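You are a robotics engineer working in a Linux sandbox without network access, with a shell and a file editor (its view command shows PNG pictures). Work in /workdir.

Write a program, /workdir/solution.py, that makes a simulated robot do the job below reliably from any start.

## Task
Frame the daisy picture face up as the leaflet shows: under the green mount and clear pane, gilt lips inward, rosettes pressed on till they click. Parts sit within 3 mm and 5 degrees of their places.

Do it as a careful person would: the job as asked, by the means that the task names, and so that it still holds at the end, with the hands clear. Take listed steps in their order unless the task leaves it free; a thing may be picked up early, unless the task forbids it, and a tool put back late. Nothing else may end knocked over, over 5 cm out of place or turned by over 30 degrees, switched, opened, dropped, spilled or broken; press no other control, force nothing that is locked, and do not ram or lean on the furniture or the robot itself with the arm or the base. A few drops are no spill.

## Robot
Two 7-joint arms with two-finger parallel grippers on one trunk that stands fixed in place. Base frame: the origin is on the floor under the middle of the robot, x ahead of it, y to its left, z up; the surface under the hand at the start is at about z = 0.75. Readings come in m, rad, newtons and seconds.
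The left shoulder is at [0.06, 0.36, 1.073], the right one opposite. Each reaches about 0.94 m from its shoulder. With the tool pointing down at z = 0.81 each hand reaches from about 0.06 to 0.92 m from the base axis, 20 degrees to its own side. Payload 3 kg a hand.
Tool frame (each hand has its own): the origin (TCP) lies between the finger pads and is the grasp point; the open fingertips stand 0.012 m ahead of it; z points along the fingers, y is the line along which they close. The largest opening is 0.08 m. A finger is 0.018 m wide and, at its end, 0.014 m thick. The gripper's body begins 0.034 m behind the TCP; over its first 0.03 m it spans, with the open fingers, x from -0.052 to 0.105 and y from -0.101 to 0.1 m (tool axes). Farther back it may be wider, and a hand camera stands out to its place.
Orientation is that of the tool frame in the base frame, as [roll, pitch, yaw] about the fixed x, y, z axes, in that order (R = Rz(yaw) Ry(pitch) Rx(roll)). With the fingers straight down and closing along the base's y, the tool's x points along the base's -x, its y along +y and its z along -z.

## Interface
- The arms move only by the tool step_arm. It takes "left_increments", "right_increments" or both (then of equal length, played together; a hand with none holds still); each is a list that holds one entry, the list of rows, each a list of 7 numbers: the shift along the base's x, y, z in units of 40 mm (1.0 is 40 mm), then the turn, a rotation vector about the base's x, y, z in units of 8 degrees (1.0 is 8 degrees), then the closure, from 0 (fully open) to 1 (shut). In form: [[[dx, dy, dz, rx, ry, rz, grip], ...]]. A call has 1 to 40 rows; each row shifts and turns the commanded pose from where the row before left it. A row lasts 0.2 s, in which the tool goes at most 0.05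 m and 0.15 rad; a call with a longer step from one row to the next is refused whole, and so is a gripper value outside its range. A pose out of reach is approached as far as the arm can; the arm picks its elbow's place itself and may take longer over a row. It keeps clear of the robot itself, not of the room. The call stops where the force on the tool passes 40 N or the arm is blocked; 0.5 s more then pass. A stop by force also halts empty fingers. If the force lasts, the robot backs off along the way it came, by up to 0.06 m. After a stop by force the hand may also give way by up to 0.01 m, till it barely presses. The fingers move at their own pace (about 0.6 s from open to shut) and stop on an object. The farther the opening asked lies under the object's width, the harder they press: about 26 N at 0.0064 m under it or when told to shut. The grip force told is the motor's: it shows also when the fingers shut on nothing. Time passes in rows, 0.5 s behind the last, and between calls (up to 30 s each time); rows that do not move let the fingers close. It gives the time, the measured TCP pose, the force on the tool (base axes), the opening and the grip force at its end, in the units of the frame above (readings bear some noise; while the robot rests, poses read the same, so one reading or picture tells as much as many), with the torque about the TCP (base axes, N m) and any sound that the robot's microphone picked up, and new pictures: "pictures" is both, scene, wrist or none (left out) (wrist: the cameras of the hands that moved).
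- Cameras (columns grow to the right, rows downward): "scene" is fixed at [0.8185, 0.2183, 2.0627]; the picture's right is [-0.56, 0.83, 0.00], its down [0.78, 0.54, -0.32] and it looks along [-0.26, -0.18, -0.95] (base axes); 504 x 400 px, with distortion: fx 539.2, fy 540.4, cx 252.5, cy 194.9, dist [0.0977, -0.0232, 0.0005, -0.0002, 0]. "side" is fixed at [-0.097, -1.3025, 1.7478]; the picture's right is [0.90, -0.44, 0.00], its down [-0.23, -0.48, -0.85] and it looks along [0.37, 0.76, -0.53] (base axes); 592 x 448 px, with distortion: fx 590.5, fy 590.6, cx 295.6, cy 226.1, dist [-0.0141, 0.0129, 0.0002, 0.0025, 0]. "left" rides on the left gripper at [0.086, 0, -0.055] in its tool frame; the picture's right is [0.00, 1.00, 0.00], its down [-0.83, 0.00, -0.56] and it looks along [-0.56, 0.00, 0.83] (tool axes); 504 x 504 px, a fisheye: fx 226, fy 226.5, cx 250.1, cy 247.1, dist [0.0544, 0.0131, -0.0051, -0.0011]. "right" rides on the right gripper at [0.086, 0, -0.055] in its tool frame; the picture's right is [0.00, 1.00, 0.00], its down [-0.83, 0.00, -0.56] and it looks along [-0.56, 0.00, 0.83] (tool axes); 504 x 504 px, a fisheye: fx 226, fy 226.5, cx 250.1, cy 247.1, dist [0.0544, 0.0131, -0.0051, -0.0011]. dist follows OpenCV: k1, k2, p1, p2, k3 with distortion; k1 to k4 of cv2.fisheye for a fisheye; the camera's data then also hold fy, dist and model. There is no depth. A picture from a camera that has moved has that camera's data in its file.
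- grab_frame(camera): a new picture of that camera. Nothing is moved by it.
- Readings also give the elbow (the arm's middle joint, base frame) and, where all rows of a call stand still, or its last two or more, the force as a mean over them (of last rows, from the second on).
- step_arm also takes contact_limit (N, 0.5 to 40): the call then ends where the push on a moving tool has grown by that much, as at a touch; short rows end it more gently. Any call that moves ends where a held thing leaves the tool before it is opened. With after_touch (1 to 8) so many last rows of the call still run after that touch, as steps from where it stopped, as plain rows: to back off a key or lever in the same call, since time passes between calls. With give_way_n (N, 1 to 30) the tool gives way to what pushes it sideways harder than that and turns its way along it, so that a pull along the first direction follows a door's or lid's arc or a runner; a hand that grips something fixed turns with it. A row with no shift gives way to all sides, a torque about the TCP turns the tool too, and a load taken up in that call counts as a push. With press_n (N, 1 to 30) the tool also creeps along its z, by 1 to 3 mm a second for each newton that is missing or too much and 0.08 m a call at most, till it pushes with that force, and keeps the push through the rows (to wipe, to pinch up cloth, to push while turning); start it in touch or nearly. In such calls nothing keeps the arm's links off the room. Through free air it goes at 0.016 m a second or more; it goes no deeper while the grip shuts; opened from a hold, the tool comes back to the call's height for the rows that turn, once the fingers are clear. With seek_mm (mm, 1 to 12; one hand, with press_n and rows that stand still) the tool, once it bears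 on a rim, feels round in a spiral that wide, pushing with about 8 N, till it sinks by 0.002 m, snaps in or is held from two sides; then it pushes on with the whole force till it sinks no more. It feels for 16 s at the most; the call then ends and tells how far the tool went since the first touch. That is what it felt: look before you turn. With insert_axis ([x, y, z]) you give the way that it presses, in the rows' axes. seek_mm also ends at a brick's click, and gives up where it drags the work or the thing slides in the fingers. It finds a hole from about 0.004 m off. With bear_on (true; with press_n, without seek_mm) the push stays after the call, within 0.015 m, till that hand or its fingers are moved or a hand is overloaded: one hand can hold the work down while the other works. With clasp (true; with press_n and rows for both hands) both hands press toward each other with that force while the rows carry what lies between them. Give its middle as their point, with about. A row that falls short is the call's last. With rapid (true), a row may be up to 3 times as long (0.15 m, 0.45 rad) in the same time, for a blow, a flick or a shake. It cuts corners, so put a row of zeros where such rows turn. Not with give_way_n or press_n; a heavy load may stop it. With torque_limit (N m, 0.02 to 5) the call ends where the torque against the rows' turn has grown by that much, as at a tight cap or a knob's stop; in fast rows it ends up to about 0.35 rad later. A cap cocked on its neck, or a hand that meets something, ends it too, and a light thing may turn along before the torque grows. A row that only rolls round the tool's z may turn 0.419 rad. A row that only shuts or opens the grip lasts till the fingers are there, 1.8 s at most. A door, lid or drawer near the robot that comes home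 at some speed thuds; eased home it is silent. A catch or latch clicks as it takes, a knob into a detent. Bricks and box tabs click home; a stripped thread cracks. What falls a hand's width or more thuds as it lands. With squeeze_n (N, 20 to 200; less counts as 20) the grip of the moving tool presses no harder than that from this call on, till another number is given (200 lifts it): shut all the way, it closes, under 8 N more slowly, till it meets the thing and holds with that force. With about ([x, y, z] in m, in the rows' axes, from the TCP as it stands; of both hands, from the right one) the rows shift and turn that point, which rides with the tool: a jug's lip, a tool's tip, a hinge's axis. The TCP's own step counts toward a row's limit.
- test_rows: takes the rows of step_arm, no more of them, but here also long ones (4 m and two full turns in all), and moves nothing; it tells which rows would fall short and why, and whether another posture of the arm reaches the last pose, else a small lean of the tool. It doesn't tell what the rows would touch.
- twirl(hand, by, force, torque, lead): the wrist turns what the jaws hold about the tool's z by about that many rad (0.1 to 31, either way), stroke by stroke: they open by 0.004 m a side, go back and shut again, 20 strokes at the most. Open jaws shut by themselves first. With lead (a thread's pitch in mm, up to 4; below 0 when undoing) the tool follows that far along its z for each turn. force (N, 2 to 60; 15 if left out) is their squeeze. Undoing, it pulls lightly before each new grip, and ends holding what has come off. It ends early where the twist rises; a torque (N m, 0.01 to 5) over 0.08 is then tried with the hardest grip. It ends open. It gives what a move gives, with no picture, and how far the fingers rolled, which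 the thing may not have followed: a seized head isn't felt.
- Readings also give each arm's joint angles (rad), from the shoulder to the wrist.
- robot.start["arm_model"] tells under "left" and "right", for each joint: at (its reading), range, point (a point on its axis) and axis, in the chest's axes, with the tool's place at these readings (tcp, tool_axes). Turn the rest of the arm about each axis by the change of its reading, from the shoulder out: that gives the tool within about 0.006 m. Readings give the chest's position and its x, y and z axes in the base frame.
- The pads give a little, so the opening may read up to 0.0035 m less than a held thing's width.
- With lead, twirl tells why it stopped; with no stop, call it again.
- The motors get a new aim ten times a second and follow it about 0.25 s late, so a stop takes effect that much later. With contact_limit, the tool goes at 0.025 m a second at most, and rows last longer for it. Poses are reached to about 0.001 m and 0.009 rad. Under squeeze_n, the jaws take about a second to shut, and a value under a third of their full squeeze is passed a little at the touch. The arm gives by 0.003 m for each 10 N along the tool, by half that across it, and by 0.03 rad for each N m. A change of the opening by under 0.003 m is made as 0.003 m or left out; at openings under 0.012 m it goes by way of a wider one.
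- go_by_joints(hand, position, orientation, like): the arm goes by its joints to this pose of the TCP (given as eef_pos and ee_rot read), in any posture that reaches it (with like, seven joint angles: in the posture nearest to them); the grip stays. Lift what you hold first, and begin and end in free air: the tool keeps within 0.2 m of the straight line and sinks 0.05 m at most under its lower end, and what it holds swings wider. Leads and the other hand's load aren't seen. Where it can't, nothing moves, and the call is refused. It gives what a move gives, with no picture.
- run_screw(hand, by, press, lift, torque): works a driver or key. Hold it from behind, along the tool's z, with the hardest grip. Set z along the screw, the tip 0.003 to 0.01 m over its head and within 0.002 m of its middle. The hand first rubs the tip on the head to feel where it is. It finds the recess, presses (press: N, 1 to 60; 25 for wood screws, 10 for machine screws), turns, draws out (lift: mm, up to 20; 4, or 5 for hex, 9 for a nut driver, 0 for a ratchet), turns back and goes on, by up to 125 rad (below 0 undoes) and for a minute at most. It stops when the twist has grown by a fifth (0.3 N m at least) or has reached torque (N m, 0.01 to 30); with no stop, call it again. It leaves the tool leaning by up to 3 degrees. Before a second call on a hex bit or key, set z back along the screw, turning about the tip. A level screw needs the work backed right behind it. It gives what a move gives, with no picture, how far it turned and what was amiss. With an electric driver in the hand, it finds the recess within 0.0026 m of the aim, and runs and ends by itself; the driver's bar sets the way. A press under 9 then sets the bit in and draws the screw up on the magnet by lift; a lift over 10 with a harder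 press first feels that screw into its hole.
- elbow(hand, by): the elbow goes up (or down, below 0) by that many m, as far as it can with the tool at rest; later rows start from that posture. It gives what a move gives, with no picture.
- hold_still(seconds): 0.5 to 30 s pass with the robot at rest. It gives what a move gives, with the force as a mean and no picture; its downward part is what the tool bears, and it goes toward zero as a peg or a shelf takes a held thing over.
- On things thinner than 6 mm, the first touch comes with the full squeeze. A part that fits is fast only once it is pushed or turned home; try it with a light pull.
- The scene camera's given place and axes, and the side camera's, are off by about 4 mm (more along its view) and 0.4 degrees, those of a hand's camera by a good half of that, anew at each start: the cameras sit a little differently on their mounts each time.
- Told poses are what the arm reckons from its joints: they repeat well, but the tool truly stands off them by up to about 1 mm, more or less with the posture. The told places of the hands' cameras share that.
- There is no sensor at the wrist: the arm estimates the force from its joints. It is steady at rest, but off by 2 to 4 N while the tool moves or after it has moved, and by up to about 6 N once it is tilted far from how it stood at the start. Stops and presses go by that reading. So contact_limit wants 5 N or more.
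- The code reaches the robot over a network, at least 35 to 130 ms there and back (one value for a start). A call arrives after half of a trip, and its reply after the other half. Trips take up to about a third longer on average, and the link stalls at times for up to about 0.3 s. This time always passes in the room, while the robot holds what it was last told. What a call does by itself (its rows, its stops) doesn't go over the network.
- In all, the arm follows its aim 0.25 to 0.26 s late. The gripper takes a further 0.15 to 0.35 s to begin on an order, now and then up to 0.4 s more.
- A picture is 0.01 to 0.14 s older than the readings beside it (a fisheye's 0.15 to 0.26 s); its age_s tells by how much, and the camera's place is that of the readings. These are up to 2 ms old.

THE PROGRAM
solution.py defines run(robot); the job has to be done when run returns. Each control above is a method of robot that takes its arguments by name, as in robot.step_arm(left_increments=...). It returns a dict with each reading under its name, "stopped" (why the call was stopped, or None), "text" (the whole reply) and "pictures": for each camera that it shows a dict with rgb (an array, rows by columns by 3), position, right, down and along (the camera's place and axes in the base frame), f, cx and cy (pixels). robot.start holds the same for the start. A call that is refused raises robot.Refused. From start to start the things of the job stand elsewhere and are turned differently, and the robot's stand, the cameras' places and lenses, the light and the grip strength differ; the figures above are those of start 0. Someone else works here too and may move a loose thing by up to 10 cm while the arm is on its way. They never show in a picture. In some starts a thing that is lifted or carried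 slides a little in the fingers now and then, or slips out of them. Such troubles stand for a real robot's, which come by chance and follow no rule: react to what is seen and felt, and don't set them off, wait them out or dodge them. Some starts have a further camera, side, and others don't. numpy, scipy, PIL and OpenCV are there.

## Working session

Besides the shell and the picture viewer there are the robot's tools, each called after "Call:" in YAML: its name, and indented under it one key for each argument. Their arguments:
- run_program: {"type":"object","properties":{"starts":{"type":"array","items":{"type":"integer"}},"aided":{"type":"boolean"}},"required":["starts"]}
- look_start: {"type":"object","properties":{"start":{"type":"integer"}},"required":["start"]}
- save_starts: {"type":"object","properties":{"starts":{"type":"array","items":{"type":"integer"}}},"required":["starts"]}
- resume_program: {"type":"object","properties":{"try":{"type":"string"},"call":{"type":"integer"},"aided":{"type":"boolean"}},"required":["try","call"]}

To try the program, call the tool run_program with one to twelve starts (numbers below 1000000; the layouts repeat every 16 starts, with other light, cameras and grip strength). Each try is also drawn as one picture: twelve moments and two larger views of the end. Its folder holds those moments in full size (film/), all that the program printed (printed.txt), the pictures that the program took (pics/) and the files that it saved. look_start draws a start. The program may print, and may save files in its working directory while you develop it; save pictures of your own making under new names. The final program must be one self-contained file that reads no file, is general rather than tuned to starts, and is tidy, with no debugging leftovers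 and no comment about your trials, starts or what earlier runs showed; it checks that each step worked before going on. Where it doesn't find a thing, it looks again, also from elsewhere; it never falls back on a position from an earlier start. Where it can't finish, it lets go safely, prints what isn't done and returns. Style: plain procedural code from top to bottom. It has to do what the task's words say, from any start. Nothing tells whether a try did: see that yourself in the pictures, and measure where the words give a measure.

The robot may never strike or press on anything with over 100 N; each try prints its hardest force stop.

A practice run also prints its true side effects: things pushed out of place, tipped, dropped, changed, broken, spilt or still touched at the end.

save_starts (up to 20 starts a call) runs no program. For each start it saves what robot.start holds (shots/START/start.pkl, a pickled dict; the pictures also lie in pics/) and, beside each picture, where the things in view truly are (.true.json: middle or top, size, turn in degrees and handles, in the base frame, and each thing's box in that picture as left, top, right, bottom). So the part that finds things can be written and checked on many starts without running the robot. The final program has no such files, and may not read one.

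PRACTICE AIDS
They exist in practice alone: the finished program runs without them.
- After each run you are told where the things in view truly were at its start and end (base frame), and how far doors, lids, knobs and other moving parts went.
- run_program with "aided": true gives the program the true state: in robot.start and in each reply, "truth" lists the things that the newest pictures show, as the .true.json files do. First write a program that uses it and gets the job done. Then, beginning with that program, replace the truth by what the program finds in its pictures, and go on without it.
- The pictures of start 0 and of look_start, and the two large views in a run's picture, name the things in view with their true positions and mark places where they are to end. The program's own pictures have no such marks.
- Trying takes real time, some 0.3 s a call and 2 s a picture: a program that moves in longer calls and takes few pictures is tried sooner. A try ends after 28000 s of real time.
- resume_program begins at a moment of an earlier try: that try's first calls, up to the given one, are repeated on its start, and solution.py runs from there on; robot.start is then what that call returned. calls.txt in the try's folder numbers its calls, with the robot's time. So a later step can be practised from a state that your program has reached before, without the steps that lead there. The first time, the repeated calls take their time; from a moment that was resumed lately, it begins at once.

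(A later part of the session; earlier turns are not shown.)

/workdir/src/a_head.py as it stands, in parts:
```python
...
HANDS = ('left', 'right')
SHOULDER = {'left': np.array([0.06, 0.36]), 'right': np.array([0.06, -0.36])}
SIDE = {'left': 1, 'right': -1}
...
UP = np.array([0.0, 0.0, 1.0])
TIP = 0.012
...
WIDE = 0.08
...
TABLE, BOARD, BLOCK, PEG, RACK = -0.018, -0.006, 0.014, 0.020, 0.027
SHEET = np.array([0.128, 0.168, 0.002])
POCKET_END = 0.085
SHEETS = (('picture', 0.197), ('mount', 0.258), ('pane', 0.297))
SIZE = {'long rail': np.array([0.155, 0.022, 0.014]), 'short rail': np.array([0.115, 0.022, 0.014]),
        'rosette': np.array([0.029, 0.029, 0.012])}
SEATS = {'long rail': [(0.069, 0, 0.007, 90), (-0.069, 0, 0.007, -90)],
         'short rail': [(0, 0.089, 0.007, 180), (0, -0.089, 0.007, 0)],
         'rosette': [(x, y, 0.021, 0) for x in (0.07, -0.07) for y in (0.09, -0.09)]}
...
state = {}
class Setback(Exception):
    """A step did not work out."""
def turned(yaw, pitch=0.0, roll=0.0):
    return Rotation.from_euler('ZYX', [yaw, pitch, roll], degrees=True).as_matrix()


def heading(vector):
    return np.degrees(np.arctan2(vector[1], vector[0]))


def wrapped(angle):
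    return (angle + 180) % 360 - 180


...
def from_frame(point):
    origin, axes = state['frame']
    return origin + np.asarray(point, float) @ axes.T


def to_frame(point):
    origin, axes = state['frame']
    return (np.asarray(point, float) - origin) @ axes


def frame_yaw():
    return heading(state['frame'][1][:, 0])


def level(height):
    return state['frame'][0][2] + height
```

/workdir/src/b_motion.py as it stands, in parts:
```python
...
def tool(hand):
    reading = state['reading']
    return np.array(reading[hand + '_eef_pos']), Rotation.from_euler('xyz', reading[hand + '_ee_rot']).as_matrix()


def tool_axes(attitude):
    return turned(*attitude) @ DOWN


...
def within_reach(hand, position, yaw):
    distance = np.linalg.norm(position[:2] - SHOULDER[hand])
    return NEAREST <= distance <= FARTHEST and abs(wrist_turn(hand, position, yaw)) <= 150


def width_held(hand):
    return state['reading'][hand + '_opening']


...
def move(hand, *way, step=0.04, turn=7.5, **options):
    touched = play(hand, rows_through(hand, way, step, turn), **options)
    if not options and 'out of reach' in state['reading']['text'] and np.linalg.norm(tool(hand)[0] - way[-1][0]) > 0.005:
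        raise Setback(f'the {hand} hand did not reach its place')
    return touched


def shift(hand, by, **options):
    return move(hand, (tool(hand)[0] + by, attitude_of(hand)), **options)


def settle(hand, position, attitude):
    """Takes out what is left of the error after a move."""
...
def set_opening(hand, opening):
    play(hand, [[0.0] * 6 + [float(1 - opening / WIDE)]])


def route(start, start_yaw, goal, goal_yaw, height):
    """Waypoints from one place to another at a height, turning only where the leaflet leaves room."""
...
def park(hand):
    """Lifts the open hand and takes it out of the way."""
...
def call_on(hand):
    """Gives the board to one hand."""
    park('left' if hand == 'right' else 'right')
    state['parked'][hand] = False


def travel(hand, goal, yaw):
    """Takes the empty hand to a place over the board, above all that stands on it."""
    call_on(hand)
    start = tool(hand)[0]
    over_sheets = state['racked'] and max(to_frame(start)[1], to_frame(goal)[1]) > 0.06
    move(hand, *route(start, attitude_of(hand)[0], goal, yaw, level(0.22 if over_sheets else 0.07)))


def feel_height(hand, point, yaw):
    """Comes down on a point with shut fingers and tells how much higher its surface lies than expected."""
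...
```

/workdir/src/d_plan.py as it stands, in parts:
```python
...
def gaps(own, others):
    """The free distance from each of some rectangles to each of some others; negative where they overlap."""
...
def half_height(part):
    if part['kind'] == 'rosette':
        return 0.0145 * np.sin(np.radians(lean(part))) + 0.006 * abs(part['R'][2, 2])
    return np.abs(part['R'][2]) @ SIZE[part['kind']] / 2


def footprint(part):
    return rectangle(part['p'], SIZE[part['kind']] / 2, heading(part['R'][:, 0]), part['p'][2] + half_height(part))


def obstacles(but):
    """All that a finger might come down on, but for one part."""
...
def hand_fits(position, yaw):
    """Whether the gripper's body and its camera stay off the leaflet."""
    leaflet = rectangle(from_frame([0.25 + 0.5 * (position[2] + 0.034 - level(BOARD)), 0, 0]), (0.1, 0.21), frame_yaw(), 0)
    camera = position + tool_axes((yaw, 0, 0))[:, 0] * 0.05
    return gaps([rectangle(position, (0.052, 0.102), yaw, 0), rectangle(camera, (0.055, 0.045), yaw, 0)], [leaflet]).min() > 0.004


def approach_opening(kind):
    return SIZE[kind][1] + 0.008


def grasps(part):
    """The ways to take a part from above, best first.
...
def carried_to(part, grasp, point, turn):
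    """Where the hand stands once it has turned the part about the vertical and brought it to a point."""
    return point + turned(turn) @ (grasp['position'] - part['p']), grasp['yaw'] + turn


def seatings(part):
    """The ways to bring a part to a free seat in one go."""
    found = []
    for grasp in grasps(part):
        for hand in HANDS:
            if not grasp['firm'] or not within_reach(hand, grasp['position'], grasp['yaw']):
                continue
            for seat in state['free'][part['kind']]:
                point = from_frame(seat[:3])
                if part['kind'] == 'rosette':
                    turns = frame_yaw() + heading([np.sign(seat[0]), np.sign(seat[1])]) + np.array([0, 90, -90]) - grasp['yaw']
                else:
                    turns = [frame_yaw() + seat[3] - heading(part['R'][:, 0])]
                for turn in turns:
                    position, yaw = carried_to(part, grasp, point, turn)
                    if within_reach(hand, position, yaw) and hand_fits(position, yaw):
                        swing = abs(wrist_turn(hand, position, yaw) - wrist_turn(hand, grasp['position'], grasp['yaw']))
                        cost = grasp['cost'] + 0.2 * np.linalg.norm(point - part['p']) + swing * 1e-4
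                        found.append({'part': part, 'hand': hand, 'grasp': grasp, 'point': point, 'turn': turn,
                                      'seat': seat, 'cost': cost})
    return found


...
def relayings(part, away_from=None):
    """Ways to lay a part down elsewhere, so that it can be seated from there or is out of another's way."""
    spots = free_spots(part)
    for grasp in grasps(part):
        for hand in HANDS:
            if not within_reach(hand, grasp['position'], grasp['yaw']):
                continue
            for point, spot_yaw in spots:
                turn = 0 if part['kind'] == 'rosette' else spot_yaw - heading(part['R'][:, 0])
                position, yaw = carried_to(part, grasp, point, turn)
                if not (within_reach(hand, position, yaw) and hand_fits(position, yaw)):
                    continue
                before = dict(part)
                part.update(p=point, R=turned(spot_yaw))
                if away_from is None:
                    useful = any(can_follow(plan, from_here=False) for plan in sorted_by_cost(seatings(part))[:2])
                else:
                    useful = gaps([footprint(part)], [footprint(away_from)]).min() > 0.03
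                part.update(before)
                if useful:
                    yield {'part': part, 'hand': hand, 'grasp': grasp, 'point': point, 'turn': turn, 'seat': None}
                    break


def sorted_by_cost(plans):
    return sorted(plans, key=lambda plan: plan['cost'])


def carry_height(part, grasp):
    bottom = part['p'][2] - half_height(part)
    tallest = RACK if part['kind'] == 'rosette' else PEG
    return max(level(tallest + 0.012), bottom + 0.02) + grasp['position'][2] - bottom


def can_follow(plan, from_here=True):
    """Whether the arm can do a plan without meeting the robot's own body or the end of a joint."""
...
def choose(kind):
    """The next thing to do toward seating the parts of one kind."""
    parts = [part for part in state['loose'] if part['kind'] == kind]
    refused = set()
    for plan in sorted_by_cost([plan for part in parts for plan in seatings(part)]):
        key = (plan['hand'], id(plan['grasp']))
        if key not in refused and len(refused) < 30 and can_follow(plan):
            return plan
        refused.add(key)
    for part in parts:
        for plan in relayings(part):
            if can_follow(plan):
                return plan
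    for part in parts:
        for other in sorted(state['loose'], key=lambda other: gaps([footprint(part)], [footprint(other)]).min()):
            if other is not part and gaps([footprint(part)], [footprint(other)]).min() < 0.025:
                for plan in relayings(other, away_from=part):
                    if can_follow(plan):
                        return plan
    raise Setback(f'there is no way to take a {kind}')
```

```bash
cd /workdir/src && cat > e_job.py <<'E'
# ---------------------------------------------------------------- the sheets

def take_sheet(name, slot):
    """Takes a sheet out of the rack by the middle of its top edge."""
    top, yaw = find_sheet(name, slot)
    attitude = (yaw, 0, 0)
    set_opening('left', 0.03)
    travel('left', top + (TIP + 0.01) * UP, yaw)
    settle('left', top + (TIP + 0.01) * UP, attitude)
    if move('left', (top - 0.012 * UP, attitude), step=0.005, contact_limit=6):
        raise Setback(f'the fingers met something over the {name}')
    set_opening('left', 0)
    if not 0.001 < width_held('left') < 0.004:
        raise Setback(f'the fingers did not shut on the {name}')
    shift('left', (level(RACK + 0.01) + SHEET[1] - top[2]) * UP, step=0.008)


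def holding_sheet(x, y, z, slope, skew=0.0):
    """The hand's pose when the held sheet's leading corner is so far from its line in the pocket."""
    attitude = (frame_yaw() + skew, 0, slope - 90)
    return from_frame([SHEET[0] / 2 + x, y, z]) - tool_axes(attitude) @ [-SHEET[0] / 2, 0, SHEET[1] - 0.012], attitude


def under_sheet(floor, slope):
    """The hand's pose and opening when its lower finger bears the raised edge of a sheet that stands in the pocket."""
    fallen = 39 - slope
    attitude, opening = (frame_yaw(), 0, 0.3 * fallen - 46), min(WIDE, 0.024 + 0.004 * fallen)
    edge = from_frame([0, 0.0005 - POCKET_END, floor] + SHEET[1] * turned(0, 0, slope)[:, 1])
    return edge - tool_axes(attitude) @ [0, opening / 2, 0.0003 * fallen - 0.004], attitude, opening


def lay_sheet(floor):
    """Stands the held sheet's lower edge in the pocket's far end, one corner first, and lets it down on a finger."""
    slope, end = 42, -POCKET_END
    move('left', holding_sheet(0, end + 0.025, RACK + 0.005, slope), step=0.02, turn=4)
    entry = holding_sheet(-0.004, end + 0.013, floor + 0.0035, slope, -4)
    move('left', holding_sheet(-0.004, end + 0.02, floor + 0.012, slope, -4), step=0.008)
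    move('left', entry, step=0.003, contact_limit=8)
    settle('left', *entry)
    move('left', holding_sheet(-0.004, end + 0.0025, floor + 0.0035, slope, -4),
         holding_sheet(0.002, end + 0.0025, floor + 0.0035, slope, -4),
         holding_sheet(0.002, end + 0.0025, floor + 0.0035, slope),
         holding_sheet(0, end + 0.0015, floor + 0.003, slope),
         holding_sheet(0, end, floor + 0.0015, slope), step=0.002, turn=1)
    set_opening('left', 0.012)
    move('left', *[under_sheet(floor, slope) for slope in range(39, 5, -2)], step=0.02)
    shift('left', 0.012 * state['frame'][1][:, 1], step=0.001)
    shift('left', 0.06 * UP - 0.01 * state['frame'][1][:, 1])
    move('left', (from_frame([0, 0.03, 0.09]), (frame_yaw(), 0, 0)))


def put_in_sheet(layer):
    name, slot = SHEETS[layer]
    floor = layer * SHEET[2]
    take_sheet(name, slot)
    lay_sheet(floor)
    state['racked'] = layer < len(SHEETS) - 1
    excess = feel_height('left', from_frame([0, 0.03, floor + SHEET[2]]), frame_yaw())
    note('sheet', name, round(excess * 1000, 1))
    if excess > 0.002:
        raise Setback(f'the {name} does not lie flat in the pocket')
    look_at_frame('left', from_frame([0.02, 0.0, 0.09]), frame_yaw())


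# ---------------------------------------------------------------- the rails and the rosettes

def pick_up(plan):
    """Takes the part and carries it to just over its place."""
    hand, part, grasp = plan['hand'], plan['part'], plan['grasp']
    position, attitude = grasp['position'], (grasp['yaw'], 0, 0)
    set_opening(hand, approach_opening(part['kind']))
    above = np.array([*position[:2], part['p'][2] + half_height(part) + TIP + 0.006])
    travel(hand, above + 0.015 * UP, grasp['yaw'])
    move(hand, (above, attitude), step=0.005, contact_limit=8)
    settle(hand, above, attitude)
    move(hand, (position, attitude), step=0.003, contact_limit=8)
    note('down', np.round((tool(hand)[0] - position) * 1000, 1))
    if tool(hand)[0][2] > position[2] + 0.002:
        raise Setback(f"the fingers met something beside the {part['kind']}")
    set_opening(hand, 0)
    if abs(width_held(hand) - SIZE[part['kind']][1]) > 0.004:
        raise Setback(f"the fingers did not shut on the {part['kind']}")
    plan['grasp'] = grasp = dict(grasp, position=np.array([*position[:2], tool(hand)[0][2]]))
    goal, yaw = carried_to(part, grasp, plan['point'], plan['turn'])
    height = carry_height(part, grasp)
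    shift(hand, (height - position[2]) * UP, step=0.01)
    move(hand, *route(tool(hand)[0], grasp['yaw'], np.array([*goal[:2], height]), yaw, height), step=0.025)


def let_go(hand, kind):
    set_opening(hand, approach_opening(kind))
    shift(hand, 0.035 * UP, step=0.012)


def lay_down(plan):
    hand, part = plan['hand'], plan['part']
    goal, yaw = carried_to(part, plan['grasp'], plan['point'], plan['turn'])
    lowest = goal + (half_height(part) - SIZE[part['kind']][2] / 2) * UP
    move(hand, (lowest + 0.01 * UP, (yaw, 0, 0)), step=0.008)
    move(hand, (lowest - 0.002 * UP, (yaw, 0, 0)), step=0.0015, contact_limit=5)
    let_go(hand, part['kind'])
    part.update(p=plan['point'], R=turned(plan['turn'] + heading(part['R'][:, 0])), close=False)


def seat_rail(plan):
    """Lowers one end between the corner blocks, draws it up to its block, levels the rail and sets it on its pins."""
    hand, part, seat = plan['hand'], plan['part'], plan['seat']
    length = SIZE[part['kind']][0]
    centre = from_frame(seat[:3]) + ERR(plan)
    position, yaw = carried_to(part, plan['grasp'], centre, frame_yaw() + seat[3] - heading(part['R'][:, 0]))
    axes = tool_axes((yaw, 0, 0))
    middle = axes.T @ (centre - position)
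    end = 1 if middle[0] <= 0 else -1
    heel = middle + [end * length / 2, 0, 0.007]
    tilt = np.degrees(0.013 / length)

    def pose(gap, height, tilt):
        attitude = (yaw, -end * tilt, 0)
        place = centre + end * axes[:, 0] * (length / 2 + 0.0005 - gap) + (height - 0.007) * UP
        return place - tool_axes(attitude) @ heel, attitude

    move(hand, pose(0.004, PEG + 0.004, tilt), step=0.005, turn=3)
    settle(hand, *pose(0.004, PEG + 0.004, tilt))
    if move(hand, pose(0.004, BLOCK - 0.003, tilt), step=0.002, contact_limit=7):
        note('touch on entry', np.round((tool(hand)[0] - pose(0.004, BLOCK - 0.003, tilt)[0]) * 1000, 1))
    move(hand, pose(-0.001, BLOCK - 0.003, tilt), pose(-0.001, BLOCK - 0.003, 0), pose(0.0005, BLOCK - 0.004, 0), step=0.0015, turn=1)
    note('level', np.round((tool(hand)[0] - pose(0.0005, BLOCK - 0.004, 0)[0]) * 1000, 1), state['reading'][hand + '_contact_force'])
    lowest = max(0.0, 3 * SHEET[2] + 0.0005 - (position[2] - TIP - level(0)))
    touched = move(hand, pose(0.0005, lowest, 0), step=0.001, contact_limit=7)
    note('set', touched, round(lowest * 1000, 1), np.round((tool(hand)[0] - pose(0.0005, lowest, 0)[0]) * 1000, 1), state['reading'][hand + '_contact_force'])
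    let_go(hand, part['kind'])
    excess = feel_height(hand, from_frame([*seat[:2], BLOCK]), yaw)
    note('rail', round(excess * 1000, 1))
    if excess > 0.002:
        raise Setback(f"the {part['kind']} does not sit on its pins")


def seat_rosette(plan):
    """Sets the rosette on its peg and presses it till it clicks."""
    hand, part, seat = plan['hand'], plan['part'], plan['seat']
    position, yaw = carried_to(part, plan['grasp'], from_frame(seat[:3]) + ERR(plan), plan['turn'])
    attitude = (yaw, 0, 0)
    state['clicked'] = False
    move(hand, (position + 0.012 * UP, attitude), step=0.005)
    settle(hand, position + 0.012 * UP, attitude)
    move(hand, (position - 0.002 * UP, attitude), step=0.001, contact_limit=6)
    note('peg', state['clicked'], np.round((tool(hand)[0] - position) * 1000, 1), state['reading'][hand + '_contact_force'])
    if not state['clicked']:
        play(hand, [[0.0] * 6 + [1.0]] * 5, press_n=28, seek_mm=4)
        note('seek', state['clicked'], np.round((tool(hand)[0] - position) * 1000, 1), state['reading'][hand + '_contact_force'])
    let_go(hand, 'rosette')
    excess = feel_height(hand, from_frame([*seat[:2], RACK]), yaw)
    note('rosette', state['clicked'], round(excess * 1000, 1))
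    if excess > 0.002 or not state['clicked']:
        raise Setback('the rosette did not click on')


def fit_next(kind):
    """Takes one step toward seating the parts of one kind."""
    plan = choose(kind)
    hand, part = plan['hand'], plan['part']
    if part.get('close') != hand:
        look_at_part(hand, part, plan['grasp'])
        return
    note('PLAN', hand, part['kind'], plan['seat'], np.round(to_frame(part['p']), 3), np.round((plan['grasp']['position'] - part['p']) * 1000), round(plan['grasp']['yaw']), round(wrapped(plan['turn'])))
    pick_up(plan)
    if plan['seat'] is None:
        lay_down(plan)
        return
    look_at_frame(hand, held=plan)
    (seat_rosette if kind == 'rosette' else seat_rail)(plan)
    part.update(p=from_frame(plan['seat'][:3]), R=turned(frame_yaw() + plan['seat'][3]))
    state['free'][kind].remove(plan['seat'])
    state['loose'] = [other for other in state['loose'] if other is not part]
    state['seated'].append(part)


def withdraw():
    """Opens and lifts whichever hand is at work."""
    for hand in HANDS:
        if not state['parked'][hand]:
            set_opening(hand, max(state['opening'][hand], width_held(hand) + 0.008))
            park(hand)


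# ---------------------------------------------------------------- the job

def run(robot):
    state.update(robot=robot, reading=robot.start, opening={hand: WIDE for hand in HANDS},
                 parked={hand: False for hand in HANDS}, clicked=False, racked=True,
                 loose=[], seated=[], free={kind: list(seats) for kind, seats in SEATS.items()})
    find_frame()
    for layer in range(len(SHEETS)):
        put_in_sheet(layer)
    survey()
    setbacks = 0
    for kind in SEATS:
        while state['free'][kind] and setbacks < 5:
            try:
                fit_next(kind)
            except Setback as setback:
                note('SETBACK', setback)
                setbacks += 1
                withdraw()
                survey()
    withdraw()
    note('free', state['free'])
E
cat > /workdir/dev/trace.py <<'E'
# ---- development only
import pickle
LOG = []
def note(*a):
    LOG.append('%6.1f ' % state['reading']['clock'] + ' '.join(str(x) for x in a)); open('log.txt', 'w').write('\n'.join(LOG)+'\n')
_play = play
def play(hand, rows, **options):
    try: return _play(hand, rows, **options)
    finally:
        r = state['reading']
        extra = [l[:150] for l in r['text'].split('\n') if not any(l.startswith(k) for k in ('clock', 'stops so', 'left_', 'right_', 'chest', 'left joints', 'right joints')) and 'as much as was asked' not in l]
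        if extra: note('   TEXT', extra)
def ERR(plan): return np.zeros(3)
E
cat > /workdir/dev/aid.py <<'E'
KIND={'long frame rail':'long rail','short frame rail':'short rail','corner rosette':'rosette'}
NPIC=[0]
def photo(hand, tag, **extra):
    r = state['robot'].grab_frame(camera=hand)
    pickle.dump(dict(pic=r['pictures'][hand], hand=hand, reading={k: v for k, v in state['reading'].items() if k not in ('pictures','truth')}, truth=r.get('truth'), **extra), open('%03d_%s.pkl' % (NPIC[0], tag), 'wb')); NPIC[0] += 1
    return r['truth']
def true_frame(T):
    for t in T:
        if t['name'] == 'frame back': state['frame'] = (np.array([*t['centre'][:2], 0.768]), np.eye(3))
def reachable(hand, p):
    o = p[:2]-SHOULDER[hand]; d = np.linalg.norm(o)
    return np.array([*(SHOULDER[hand]+o*np.clip(d, 0.36, 0.77)/d), p[2]])
def view(hand, point, yaw, tag):
    travel(hand, reachable(hand, from_frame(point)), frame_yaw()+yaw)
    return photo(hand, tag)
def find_frame():
    for hand in ('right', 'left'):
        call_on(hand)
        move(hand, (np.array([0.52, 0.06*SIDE[hand], 1.04]), (0, 0, 0)))
        true_frame(photo(hand, 'find'))
        set_opening(hand, WIDE)
        for yaw in (-20, 70, 160):
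            yaw = -SIDE[hand]*yaw
            view(hand, turned(yaw) @ [0.035, 0, 0.085], yaw, 'calib')
        note('plate', hand, round(1000*feel_height(hand, from_frame([0, 0, 0]), frame_yaw()+yaw), 1))
def look_at_frame(hand, point=None, yaw=None, held=None):
    if point is not None:
        set_opening(hand, WIDE); travel(hand, point, yaw)
    true_frame(photo(hand, 'held' if held else 'frame', held=held))
def find_sheet(name, slot):
    set_opening('left', WIDE)
    view('left', [0.04, slot-0.07, 0.23], 0, 'sheet')
    T = view('left', [0.04, slot-0.02, 0.21], 0, 'sheet')
    return from_frame([-0.01, slot, 0.167]), frame_yaw()
def as_part(t):
    return dict(kind=KIND[t['name']], p=np.array(t['centre']), R=turned(t['yaw']+180) if t['tilt'] < 5 or 'rail' in t['name'] else turned(180, t['tilt']))
def survey():
    T = {}
    for hand, views in (('left', (([-0.04, 0.27, 0.17], 0), ([-0.04, 0.05, 0.17], -60))), ('right', (([-0.04, -0.1, 0.17], 0), ([-0.04, -0.32, 0.17], 0), ([0, -0.2, 0.17], 90)))):
        call_on(hand); set_opening(hand, WIDE)
        for p, yaw in views:
            for t in view(hand, p, yaw, 'survey'):
                if t['name'] in KIND: T[tuple(t['centre'])] = t
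    state['loose'] = [q for q in map(as_part, T.values()) if all(np.linalg.norm(q['p']-s['p']) > 0.005 for s in state['seated'])]
    note('survey', len(state['loose']))
def look_at_part(hand, part, grasp):
    call_on(hand); set_opening(hand, 0.06)
    axes = turned(grasp['yaw']); s = -np.sign(axes[:, 1] @ (part['p']-from_frame([0, 0, 0])))
    travel(hand, reachable(hand, grasp['position']+0.09*UP+0.05*s*axes[:, 1]), grasp['yaw']); photo(hand, 'part', part=dict(part))
    travel(hand, grasp['position']+0.05*UP, grasp['yaw'])
    T = [as_part(t) for t in photo(hand, 'part', part=dict(part)) if KIND.get(t['name']) == part['kind']]
    q = min(T, key=lambda q: np.linalg.norm(q['p']-part['p']))
    if np.linalg.norm(q['p']-part['p']) > 0.01: raise Setback('moved')
    part.update(q, close=hand)
E
cd /workdir; cat > mk_aided.sh <<'E'
cat src/a_head.py src/b_motion.py src/d_plan.py src/e_job.py dev/trace.py dev/aid.py $1 > solution.py
E
sh mk_aided.sh; python -c "import solution"
```

```text
(no output)
```

Call:
run_program:
  starts: [0,12]
  aided: true

```text
start 0: the program ran to its end; ended at 696 s after 408 calls; force stops 0; side effects: none; picture: runs/010_start0/film.png
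truly, at the start (base frame, m): frame back middle [0.625, -0.03, 0.775], turned -90.0 degrees; finished daisy picture middle [0.615, 0.169, 0.851], turned 90.0 degrees; window mount middle [0.615, 0.224, 0.851], turned -90.0 degrees; acrylic pane middle [0.615, 0.269, 0.851], turned 90.0 degrees; long frame rail middle [0.68, -0.265, 0.769], turned -90.0 degrees; long frame rail middle [0.518, -0.358, 0.769], turned 176.0 degrees; short frame rail middle [0.563, -0.221, 0.769], turned -100.0 degrees; short frame rail middle [0.515, -0.265, 0.769], turned -90.0 degrees; corner rosette middle [0.446, 0.095, 0.763], turned -108.0 degrees; corner rosette middle [0.447, -0.065, 0.764], turned 141.0 degrees; corner rosette middle [0.634, -0.236, 0.768], turned 4.0 degrees; corner rosette middle [0.467, -0.182, 0.768], turned 103.0 degrees; framing drawing board middle [0.715, -0.03, 0.773], turned -90.0 degrees; leaflet middle [0.872, -0.03, 0.895], turned -90.0 degrees
truly, at the end (base frame, m): frame back middle [0.626, -0.03, 0.775], turned -90.0 degrees; finished daisy picture middle [0.626, -0.031, 0.769], turned -90.0 degrees; window mount middle [0.626, -0.031, 0.771], turned -90.0 degrees; acrylic pane middle [0.627, -0.029, 0.773], turned -90.0 degrees; long frame rail middle [0.695, -0.03, 0.775], turned -90.0 degrees; long frame rail middle [0.557, -0.03, 0.775], turned 90.0 degrees; short frame rail middle [0.626, -0.119, 0.775], turned 180.0 degrees; short frame rail middle [0.626, 0.059, 0.775], turned 0.0 degrees; corner rosette middle [0.557, 0.06, 0.789], turned -113.0 degrees; corner rosette middle [0.696, 0.059, 0.789], turned 165.0 degrees; corner rosette middle [0.696, -0.12, 0.789], turned 19.0 degrees; corner rosette middle [0.557, -0.119, 0.789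], turned 103.0 degrees

start 12: the program ran to its end; ended at 672 s after 412 calls; force stops 0; side effects: none; picture: runs/010_start12/film.png
truly, at the start (base frame, m): frame back middle [0.525, -0.08, 0.775], turned -90.0 degrees; finished daisy picture middle [0.515, 0.119, 0.851], turned 90.0 degrees; window mount middle [0.515, 0.174, 0.851], turned -90.0 degrees; acrylic pane middle [0.515, 0.219, 0.851], turned 90.0 degrees; long frame rail middle [0.645, -0.37, 0.769], turned 41.0 degrees; long frame rail middle [0.525, -0.315, 0.769], turned -90.0 degrees; short frame rail middle [0.456, -0.354, 0.769], turned 78.0 degrees; short frame rail middle [0.344, -0.314, 0.757], turned -90.0 degrees; corner rosette middle [0.391, 0.104, 0.768], turned -76.0 degrees; corner rosette middle [0.349, -0.037, 0.765], turned 59.0 degrees; corner rosette middle [0.359, -0.121, 0.768], turned -110.0 degrees; corner rosette middle [0.479, -0.22, 0.768], turned 52.0 degrees; leaflet middle [0.772, -0.08, 0.895], turned -90.0 degrees; framing drawing board middle [0.615, -0.08, 0.773], turned -90.0 degrees
truly, at the end (base frame, m): frame back middle [0.525, -0.08, 0.775], turned -90.0 degrees; finished daisy picture middle [0.524, -0.081, 0.769], turned -90.0 degrees; window mount middle [0.524, -0.081, 0.771], turned -90.0 degrees; acrylic pane middle [0.525, -0.081, 0.773], turned -90.0 degrees; long frame rail middle [0.456, -0.08, 0.775], turned 90.0 degrees; long frame rail middle [0.594, -0.08, 0.775], turned -90.0 degrees; short frame rail middle [0.525, -0.169, 0.775], turned 180.0 degrees; short frame rail middle [0.525, 0.009, 0.775], turned 0.0 degrees; corner rosette middle [0.456, 0.01, 0.789], turned -91.0 degrees; corner rosette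 middle [0.595, 0.009, 0.789], turned 64.0 degrees; corner rosette middle [0.594, -0.17, 0.789], turned -96.0 degrees; corner rosette middle [0.455, -0.169, 0.789], turned 52.0 degrees; daisy card set middle [0.64, -0.757, 0.759], turned -93.0 degrees
```

```bash
cd /workdir; cut -c1-170 runs/010_start12/log.txt; echo; grep -E "peg|seek|rosette [TF]|TEXT" runs/010_start0/log.txt | cut -c1-200
```

```text
  25.6 plate right 0.6
  56.3 plate left 0.4
 107.3 sheet picture 0.5
 156.6 sheet mount -1.0
 206.5 sheet pane 0.7
 230.9 survey 8
 235.3 PLAN right long rail (0.069, 0, 0.007, 90) [ 0.    -0.234  0.001] [0. 0. 7.] 90 0
 243.2 down [-1.   0.3 -0.1]
 255.9 level [-0.2 -0.1  0.2] [1.3, 2.1, -0.3]
 257.9 set False 4.1 [ 0.4 -0.2 -0.2] [1.0, -1.0, 2.0]
 269.7 rail 0.7
 277.6 PLAN right long rail (-0.069, 0, 0.007, -90) [ 0.12  -0.289  0.001] [0. 0. 7.] 41 49
 286.6 down [-0.6 -0.6  0. ]
 301.3 level [-0.6  0.  -0.2] [0.1, -1.8, 0.0]
 303.1 set False 4.0 [0.2 0.1 0.2] [1.2, -1.0, -0.5]
 314.0 rail 0.7
 323.8 PLAN right short rail (0, -0.089, 0.007, 0) [-0.069 -0.274  0.001] [0. 0. 7.] -102 102
 331.4 down [ 0.6  0.1 -0.4]
 346.5 level [ 0.  -0.1  1.4] [-1.7, 1.3, 2.7]
 348.5 set False 4.5 [ 0.3 -0.  -0.1] [1.3, -1.8, 1.5]
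 359.7 rail 0.9
 387.2 PLAN right short rail None [-0.181 -0.234 -0.011] [ 0.  0. 18.] 90 0
 395.6 down [ 0.   0.9 -0.3]
 410.7 PLAN right short rail (0, 0.089, 0.007, 180) [-0.13  -0.23   0.001] [0. 0. 7.] 90 90
 418.2 down [ 0.1 -0.4  0.1]
 433.9 level [-0.6 -0.4  0.1] [2.8, -0.3, 0.2]
 435.9 set False 3.8 [ 0.6 -0.2  0.4] [0.0, -2.1, 1.3]
 446.9 rail 1.2
 463.6 PLAN left rosette (-0.07, -0.09, 0.021, 0) [-0.047 -0.141  0.   ] [0. 0. 8.] 225 0
 471.7 down [ 0.3  0.  -0.3]
 482.5 peg False [ 0.5 -0.3  0.3] [0.0, 0.1, 0.4]
 484.8    TEXT ['the left tool went since the first touch: [-0.0004, 0.0001, -0.0014]', 'heard: snap', 'stopped in row 5 (left hand): it sank and bears again, or is held 
 484.8 seek True [ 0.4 -0.3 -1.6] [1.5, -0.1, 2.1]
 495.4 rosette True 0.0
 509.1 PLAN right rosette (-0.07, 0.09, 0.021, 0) [-0.134  0.183  0.   ] [0. 0. 8.] 60 -15
 516.8 down [0.9 0.  0.7]
 528.5 peg False [ 0.3 -0.5  0.5] [1.3, -1.0, 1.5]
 532.3    TEXT ['the right tool went since the first touch: [-0.0004, -0.0007, -0.0021]', 'heard: snap', 'stopped in row 5 (right hand): it sank and bears again, or is he
 532.3 seek True [ 0.1 -1.  -1.8] [0.8, -0.6, 1.6]
 543.5 rosette True 0.3
 556.7 PLAN left rosette (0.07, -0.09, 0.021, 0) [-0.166 -0.042  0.   ] [0. 0. 8.] 30 15
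 564.4 down [-0.5 -0.1  0. ]
 576.5 peg False [-0.1  0.1  0.5] [0.9, 0.5, 5.5]
 581.6    TEXT ['the left tool went since the first touch: [-0.0009, 0.0002, -0.0021]', 'heard: snap', 'stopped in row 5 (left hand): it sank and bears again, or is held 
 581.6 seek True [-0.9  0.2 -1.8] [1.3, 0.9, 2.2]
 593.1 rosette True 0.0
 604.2 PLAN left rosette None [-0.176  0.042 -0.003] [-6.  0.  0.] 180 0
 612.7 down [ 0.1 -0.1  0.6]
 633.1 PLAN left rosette (0.07, 0.09, 0.021, 0) [-0.125  0.049  0.   ] [0. 0. 8.] 30 15
 640.5 down [ 0.4  0.  -0.1]
 652.5 peg False [ 0.5 -0.2  0. ] [-0.4, -0.1, 3.9]
 654.6    TEXT ['the left tool went since the first touch: [-0.0001, 0.0002, -0.0011]', 'heard: snap', 'stopped in row 5 (left hand): it sank and bears again, or is held 
 654.6 seek True [ 0.2  0.  -1.2] [0.9, -0.6, 0.7]
 666.2 rosette True 0.0
 671.5 free {'long rail': [], 'short rail': [], 'rosette': []}

 452.0 peg False [-0.1  0.3  0.5] [0.0, -0.1, 0.3]
 454.5    TEXT ['the right tool went since the first touch: [-0.0006, -0.0005, -0.0021]', 'heard: snap', 'stopped in row 5 (right hand): it sank and bears again, or is held from two sides; the command
 454.5 seek True [-0.7 -0.3 -2.2] [-2.4, 0.2, 1.0]
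 465.9 rosette True -0.6
 495.9 peg False [0.4 0.  0.2] [-1.3, 0.1, 2.8]
 499.8    TEXT ['the right tool went since the first touch: [-0.0001, -0.0005, -0.0018]', 'heard: snap', 'stopped in row 5 (right hand): it sank and bears again, or is held from two sides; the command
 499.8 seek True [ 0.4 -0.7 -1.4] [-1.7, -0.7, 3.8]
 512.2 rosette True -0.7
 577.7 peg False [ 0.5 -0.1  0. ] [-1.1, -0.7, 3.9]
 584.6    TEXT ['the left tool went since the first touch: [0.0003, -0.001, -0.0011]', 'heard: snap', 'stopped in row 5 (left hand): it sank and bears again, or is held from two sides; the commanded p
 584.6 seek True [ 0.8 -1.1 -1. ] [0.4, 1.3, 2.3]
 595.6 rosette True 0.2
 674.8 peg False [ 0.3 -0.3  0. ] [-1.8, 1.7, 4.9]
 677.8    TEXT ['the left tool went since the first touch: [-0.0006, 0.0004, -0.0021]', 'heard: snap', 'stopped in row 5 (left hand): it sank and bears again, or is held from two sides; the commanded 
 677.8 seek True [-0.3  0.  -2.3] [-3.4, 1.9, 4.6]
 689.9 rosette True -0.6
```

```bash
cd /workdir; python - <<'E'
import re
s=open('src/d_plan.py').read()
s=s.replace('''def sorted_by_cost(plans):''','''def draggings(part):
    """Ways to slide a part over the board with a fingertip, to where the fingers can take it."""
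    others, start = obstacles(part)[1:], part['p']
    steps = np.arange(-0.06, 0.061, 0.015)
    for by in sorted((np.array([x, y, 0]) for x in steps for y in steps), key=np.linalg.norm)[1:]:
        x, y, _ = to_frame(start + by)
        swept = [footprint(dict(part, p=start + share * by)) for share in (0.3, 0.65, 1)]
        if x < -0.14 or abs(y) > 0.3 or gaps(swept, others).min() < 0.004:
            continue
        part['p'] = start + by
        useful = any(grasp['firm'] and grasp['cost'] < 0.06 for grasp in grasps(part))
        part['p'] = start
        position = start + (half_height(part) + TIP) * UP
        for hand in HANDS if useful else ():
            for yaw in frame_yaw() + np.array([0, 90, -90]):
                if all(within_reach(hand, place, yaw) and hand_fits(place, yaw) for place in (position, position + by)):
                    yield {'action': drag, 'part': part, 'hand': hand, 'grasp': {'position': position, 'yaw': yaw},
                           'point': start + by, 'turn': 0}


def sorted_by_cost(plans):''')
s=s.replace("""found.append({'part': part, 'hand': hand, 'grasp': grasp, 'point': point, 'turn': turn,
                                      'seat': seat, 'cost': cost})""","""found.append({'action': put_on, 'part': part, 'hand': hand, 'grasp': grasp, 'point': point,
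                                      'turn': turn, 'seat': seat, 'cost': cost})""")
s=s.replace("yield {'part': part, 'hand': hand, 'grasp': grasp, 'point': point, 'turn': turn, 'seat': None}","yield {'action': lay_down, 'part': part, 'hand': hand, 'grasp': grasp, 'point': point, 'turn': turn}")
s=s.replace('''    for part in parts:
        for other in sorted(''','''    for part in parts:
        for plan in draggings(part):
            if can_follow(plan):
                return plan
    for part in parts:
        for other in sorted(''')
open('src/d_plan.py','w').write(s)
s=open('src/e_job.py').read()
s=s.replace('''def lay_down(plan):
    hand, part = plan['hand'], plan['part']
''','''def lay_down(plan):
    """Lays a part flat on a free spot of the board."""
    hand, part = plan['hand'], plan['part']
    pick_up(plan)
''')
s=s.replace('''def seat_rail(plan):''','''def slide(hand, top, by, yaw):
    """Bears on something with shut fingers and draws it along."""
    set_opening(hand, 0)
    travel(hand, top + (TIP + 0.02) * UP, yaw)
    move(hand, (top + (TIP - 0.01) * UP, (yaw, 0, 0)), step=0.0015, contact_limit=5)
    shift(hand, by, step=0.004, press_n=5)
    note('slide', np.round((tool(hand)[0] - top - by - TIP * UP) * 1000, 1), state['reading'][hand + '_contact_force'])
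    shift(hand, 0.03 * UP, step=0.012)


def drag(plan):
    part = plan['part']
    slide(plan['hand'], plan['grasp']['position'] - TIP * UP, plan['point'] - part['p'], plan['grasp']['yaw'])
    part.update(p=plan['point'], close=False)


def seat_rail(plan):''')
a=s.index('def fit_next'); b=s.index('def withdraw')
s=s[:a]+'''def put_on(plan):
    part = plan['part']
    pick_up(plan)
    look_at_frame(plan['hand'], held=plan)
    (seat_rosette if part['kind'] == 'rosette' else seat_rail)(plan)
    part.update(p=from_frame(plan['seat'][:3]), R=turned(frame_yaw() + plan['seat'][3]))
    state['free'][part['kind']].remove(plan['seat'])
    state['loose'] = [other for other in state['loose'] if other is not part]
    state['seated'].append(part)


def fit_next(kind):
    """Takes one step toward seating the parts of one kind."""
    plan = choose(kind)
    hand, part = plan['hand'], plan['part']
    if part.get('close') != hand:
        look_at_part(hand, part, plan['grasp'])
        return
    note('PLAN', plan['action'].__name__, hand, part['kind'], plan.get('seat'), np.round(to_frame(part['p']), 3), np.round((plan['grasp']['position'] - part['p']) * 1000), round(plan['grasp']['yaw']), round(wrapped(plan['turn'])))
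    plan['action'](plan)


'''+s[b:]
open('src/e_job.py','w').write(s)
s=open('dev/aid.py').read()
s=s.replace("held=held))","held=held and {k: v for k, v in held.items() if k != 'action'}))")
open('dev/aid.py','w').write(s)
E
cat > dev/x1.py <<'E'
ERRS = {'n': 0}
def ERR(plan):
    k = int(abs(state['robot'].start['left_eef_pos'][0])*1e4) % 2
    n = ERRS['n']; ERRS['n'] += 1
    if plan['part']['kind'] == 'rosette':
        m = [1.5, 2.5, 3.5, 2][n % 4]; e = turned(77*n) @ [m/1000, 0, 0]
    else:
        al, lat = [(2, 1), (-2, -1.5), (0, 2), (1, -2.5)][n % 4]
        e = turned(plan['seat'][3]) @ [al/1000, (1-2*k)*lat/1000, 0]
        m = (al, (1-2*k)*lat)
    note('   ERR', m); return e
E
sh mk_aided.sh dev/x1.py; python -c "import solution"
```

```text
(no output)
```

Call:
run_program:
  starts: [11,1,4]
  aided: true

```text
start 11: the program ran to its end; ended at 813 s after 491 calls; force stops 0; side effects: none; picture: runs/011_start11/film.png
truly, at the start (base frame, m): frame back middle [0.475, -0.08, 0.775], turned -90.0 degrees; finished daisy picture middle [0.465, 0.119, 0.851], turned 90.0 degrees; window mount middle [0.465, 0.174, 0.851], turned -90.0 degrees; acrylic pane middle [0.465, 0.219, 0.851], turned 90.0 degrees; long frame rail middle [0.589, -0.243, 0.769], turned 89.0 degrees; long frame rail middle [0.475, -0.315, 0.769], turned -90.0 degrees; short frame rail middle [0.42, -0.315, 0.769], turned -90.0 degrees; short frame rail middle [0.348, -0.328, 0.769], turned -123.0 degrees; corner rosette middle [0.528, 0.085, 0.768], turned 44.0 degrees; corner rosette middle [0.326, -0.224, 0.768], turned 112.0 degrees; corner rosette middle [0.306, -0.082, 0.768], turned 173.0 degrees; corner rosette middle [0.347, -0.011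, 0.768], turned -162.0 degrees; leaflet middle [0.722, -0.08, 0.895], turned -90.0 degrees; framing drawing board middle [0.565, -0.08, 0.773], turned -90.0 degrees
truly, at the end (base frame, m): frame back middle [0.474, -0.08, 0.775], turned -90.0 degrees; finished daisy picture middle [0.475, -0.081, 0.769], turned -90.0 degrees; window mount middle [0.474, -0.081, 0.771], turned -90.0 degrees; acrylic pane middle [0.475, -0.08, 0.773], turned -90.0 degrees; long frame rail middle [0.405, -0.08, 0.775], turned 90.0 degrees; long frame rail middle [0.543, -0.08, 0.775], turned -90.0 degrees; short frame rail middle [0.474, -0.169, 0.775], turned -180.0 degrees; short frame rail middle [0.475, 0.009, 0.775], turned 0.0 degrees; corner rosette middle [0.544, 0.009, 0.789], turned 43.0 degrees; corner rosette middle [0.405, -0.17, 0.789], turned 123.0 degrees; corner rosette middle [0.544, -0.17, 0.789], turned -171.0 degrees; corner rosette middle [0.405, 0.009, 0.789], turned -162.0 degrees; daisy card set middle [0.59, -0.757, 0.759], turned -93.0 degrees

start 1: the program ran to its end; ended at 667 s after 415 calls; force stops 0; side effects: none; picture: runs/011_start1/film.png
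truly, at the start (base frame, m): frame back middle [0.525, 0.02, 0.775], turned -90.0 degrees; finished daisy picture middle [0.515, 0.219, 0.851], turned 90.0 degrees; window mount middle [0.515, 0.274, 0.851], turned -90.0 degrees; acrylic pane middle [0.515, 0.319, 0.851], turned 90.0 degrees; long frame rail middle [0.649, -0.228, 0.769], turned 171.0 degrees; long frame rail middle [0.545, -0.119, 0.769], turned 4.0 degrees; short frame rail middle [0.47, -0.215, 0.769], turned -90.0 degrees; short frame rail middle [0.381, -0.194, 0.769], turned 125.0 degrees; corner rosette middle [0.365, 0.166, 0.768], turned 109.0 degrees; corner rosette middle [0.349, 0.069, 0.765], turned -86.0 degrees; corner rosette middle [0.367, -0.007, 0.768], turned -172.0 degrees; corner rosette middle [0.375, -0.075, 0.768], turned -132.0 degrees; framing drawing board middle [0.615, 0.02, 0.773], turned -90.0 degrees; leaflet middle [0.772, 0.02, 0.895], turned -90.0 degrees
truly, at the end (base frame, m): frame back middle [0.525, 0.019, 0.775], turned -90.0 degrees; finished daisy picture middle [0.524, 0.019, 0.769], turned -90.0 degrees; window mount middle [0.525, 0.019, 0.771], turned -90.0 degrees; acrylic pane middle [0.524, 0.019, 0.773], turned -90.0 degrees; long frame rail middle [0.594, 0.02, 0.775], turned -90.0 degrees; long frame rail middle [0.456, 0.02, 0.775], turned 90.0 degrees; short frame rail middle [0.525, -0.07, 0.775], turned -180.0 degrees; short frame rail middle [0.525, 0.109, 0.775], turned 0.0 degrees; corner rosette middle [0.456, 0.109, 0.789], turned 109.0 degrees; corner rosette middle [0.595, 0.109, 0.789], turned -72.0 degrees; corner rosette middle [0.595, -0.07, 0.789], turned -158.0 degrees; corner rosette middle [0.456, -0.07, 0.789], turned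 -133.0 degrees; daisy card set middle [0.64, -0.657, 0.759], turned -93.0 degrees; teal gift box left front ear middle [0.659, -0.759, 0.751], turned to 0.0 degrees (shut 90.0, open 0.0)
truly, parts that move: teal gift box left front ear turns from 90 (shut) to 0 (open) degrees: 0 at the start, 0 to 0 on the way, 0 at the end

start 4: the program crashed; ended at 432 s after 248 calls; force stops 0; side effects: none; picture: runs/011_start4/film.png
truly, at the start (base frame, m): frame back middle [0.575, -0.08, 0.775], turned -90.0 degrees; finished daisy picture middle [0.565, 0.119, 0.851], turned 90.0 degrees; window mount middle [0.565, 0.174, 0.851], turned -90.0 degrees; acrylic pane middle [0.565, 0.219, 0.851], turned 90.0 degrees; long frame rail middle [0.645, -0.342, 0.769], turned 94.0 degrees; long frame rail middle [0.565, -0.342, 0.769], turned 88.0 degrees; short frame rail middle [0.514, -0.298, 0.769], turned -77.0 degrees; short frame rail middle [0.465, -0.315, 0.769], turned -90.0 degrees; corner rosette middle [0.461, 0.282, 0.756], turned -51.0 degrees; corner rosette middle [0.434, -0.06, 0.768], turned -176.0 degrees; corner rosette middle [0.417, -0.321, 0.768], turned 166.0 degrees; corner rosette middle [0.398, -0.123, 0.764], turned 106.0 degrees; framing drawing board middle [0.665, -0.08, 0.773], turned -90.0 degrees; leaflet middle [0.822, -0.08, 0.895], turned -90.0 degrees
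truly, at the end (base frame, m): frame back middle [0.576, -0.081, 0.775], turned -90.0 degrees; finished daisy picture middle [0.575, -0.081, 0.769], turned -90.0 degrees; window mount middle [0.575, -0.081, 0.771], turned -90.0 degrees; acrylic pane middle [0.576, -0.081, 0.773], turned -90.0 degrees; long frame rail middle [0.507, -0.081, 0.775], turned 90.0 degrees; long frame rail middle [0.66, -0.081, 0.781], turned -90.0 degrees; short frame rail middle [0.514, -0.298, 0.769], turned -77.0 degrees; short frame rail middle [0.465, -0.315, 0.769], turned -90.0 degrees; corner rosette middle [0.461, 0.282, 0.756], turned -51.0 degrees; corner rosette middle [0.434, -0.06, 0.768], turned -176.0 degrees; corner rosette middle [0.417, -0.321, 0.768], turned 166.0 degrees; corner rosette middle [0.398, -0.123, 0.764], turned 106.0 degrees; framing drawing board middle [0.665, -0.08, 0.773], turned -90.0 degrees; leaflet middle [0.822, -0.08, 0.895], turned -90.0 degrees
Traceback (most recent call last):
  File "solution.py", line 665, in run
    fit_next(kind)
    ~~~~~~~~^^^^^^
  File "solution.py", line 634, in fit_next
    plan = choose(kind)
  File "solution.py", line 443, in choose
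    raise Setback(f'there is no way to take a {kind}')
<run_path>.Setback: there is no way to take a long rail

During handling of the above exception, another exception occurred:

Traceback (most recent call last):
  File "solution.py", line 669, in run
    withdraw()
    ~~~~~~~~^^
  File "solution.py", line 647, in withdraw
    set_opening(hand, max(state['opening'][hand], width_held(hand) + 0.008))
    ~~~~~~~~~~~^^^^^^^^^^^^^^^^^^^^^^^^^^^^^^^^^^^^^^^^^^^^^^^^^^^^^^^^^^^^^
  File "solution.py", line 169, in set_opening
    play(hand, [[0.0] * 6 + [float(1 - opening / WIDE)]])
    ~~~~^^^^^^^^^^^^^^^^^^^^^^^^^^^^^^^^^^^^^^^^^^^^^^^^^
  File "solution.py", line 680, in play
    try: return _play(hand, rows, **options)
                ~~~~~^^^^^^^^^^^^^^^^^^^^^^^
  File "solution.py", line 135, in play
    reading = state['reading'] = state['robot'].step_arm(**{hand + '_increments': [batch]}, **options)
                                 ~~~~~~~~~~~~~~~~~~~~~~~^^^^^^^^^^^^^^^^^^^^^^^^^^^^^^^^^^^^^^^^^^^^^^
Refused: -0.09999999999999987 is not a number from 0 to 1
```

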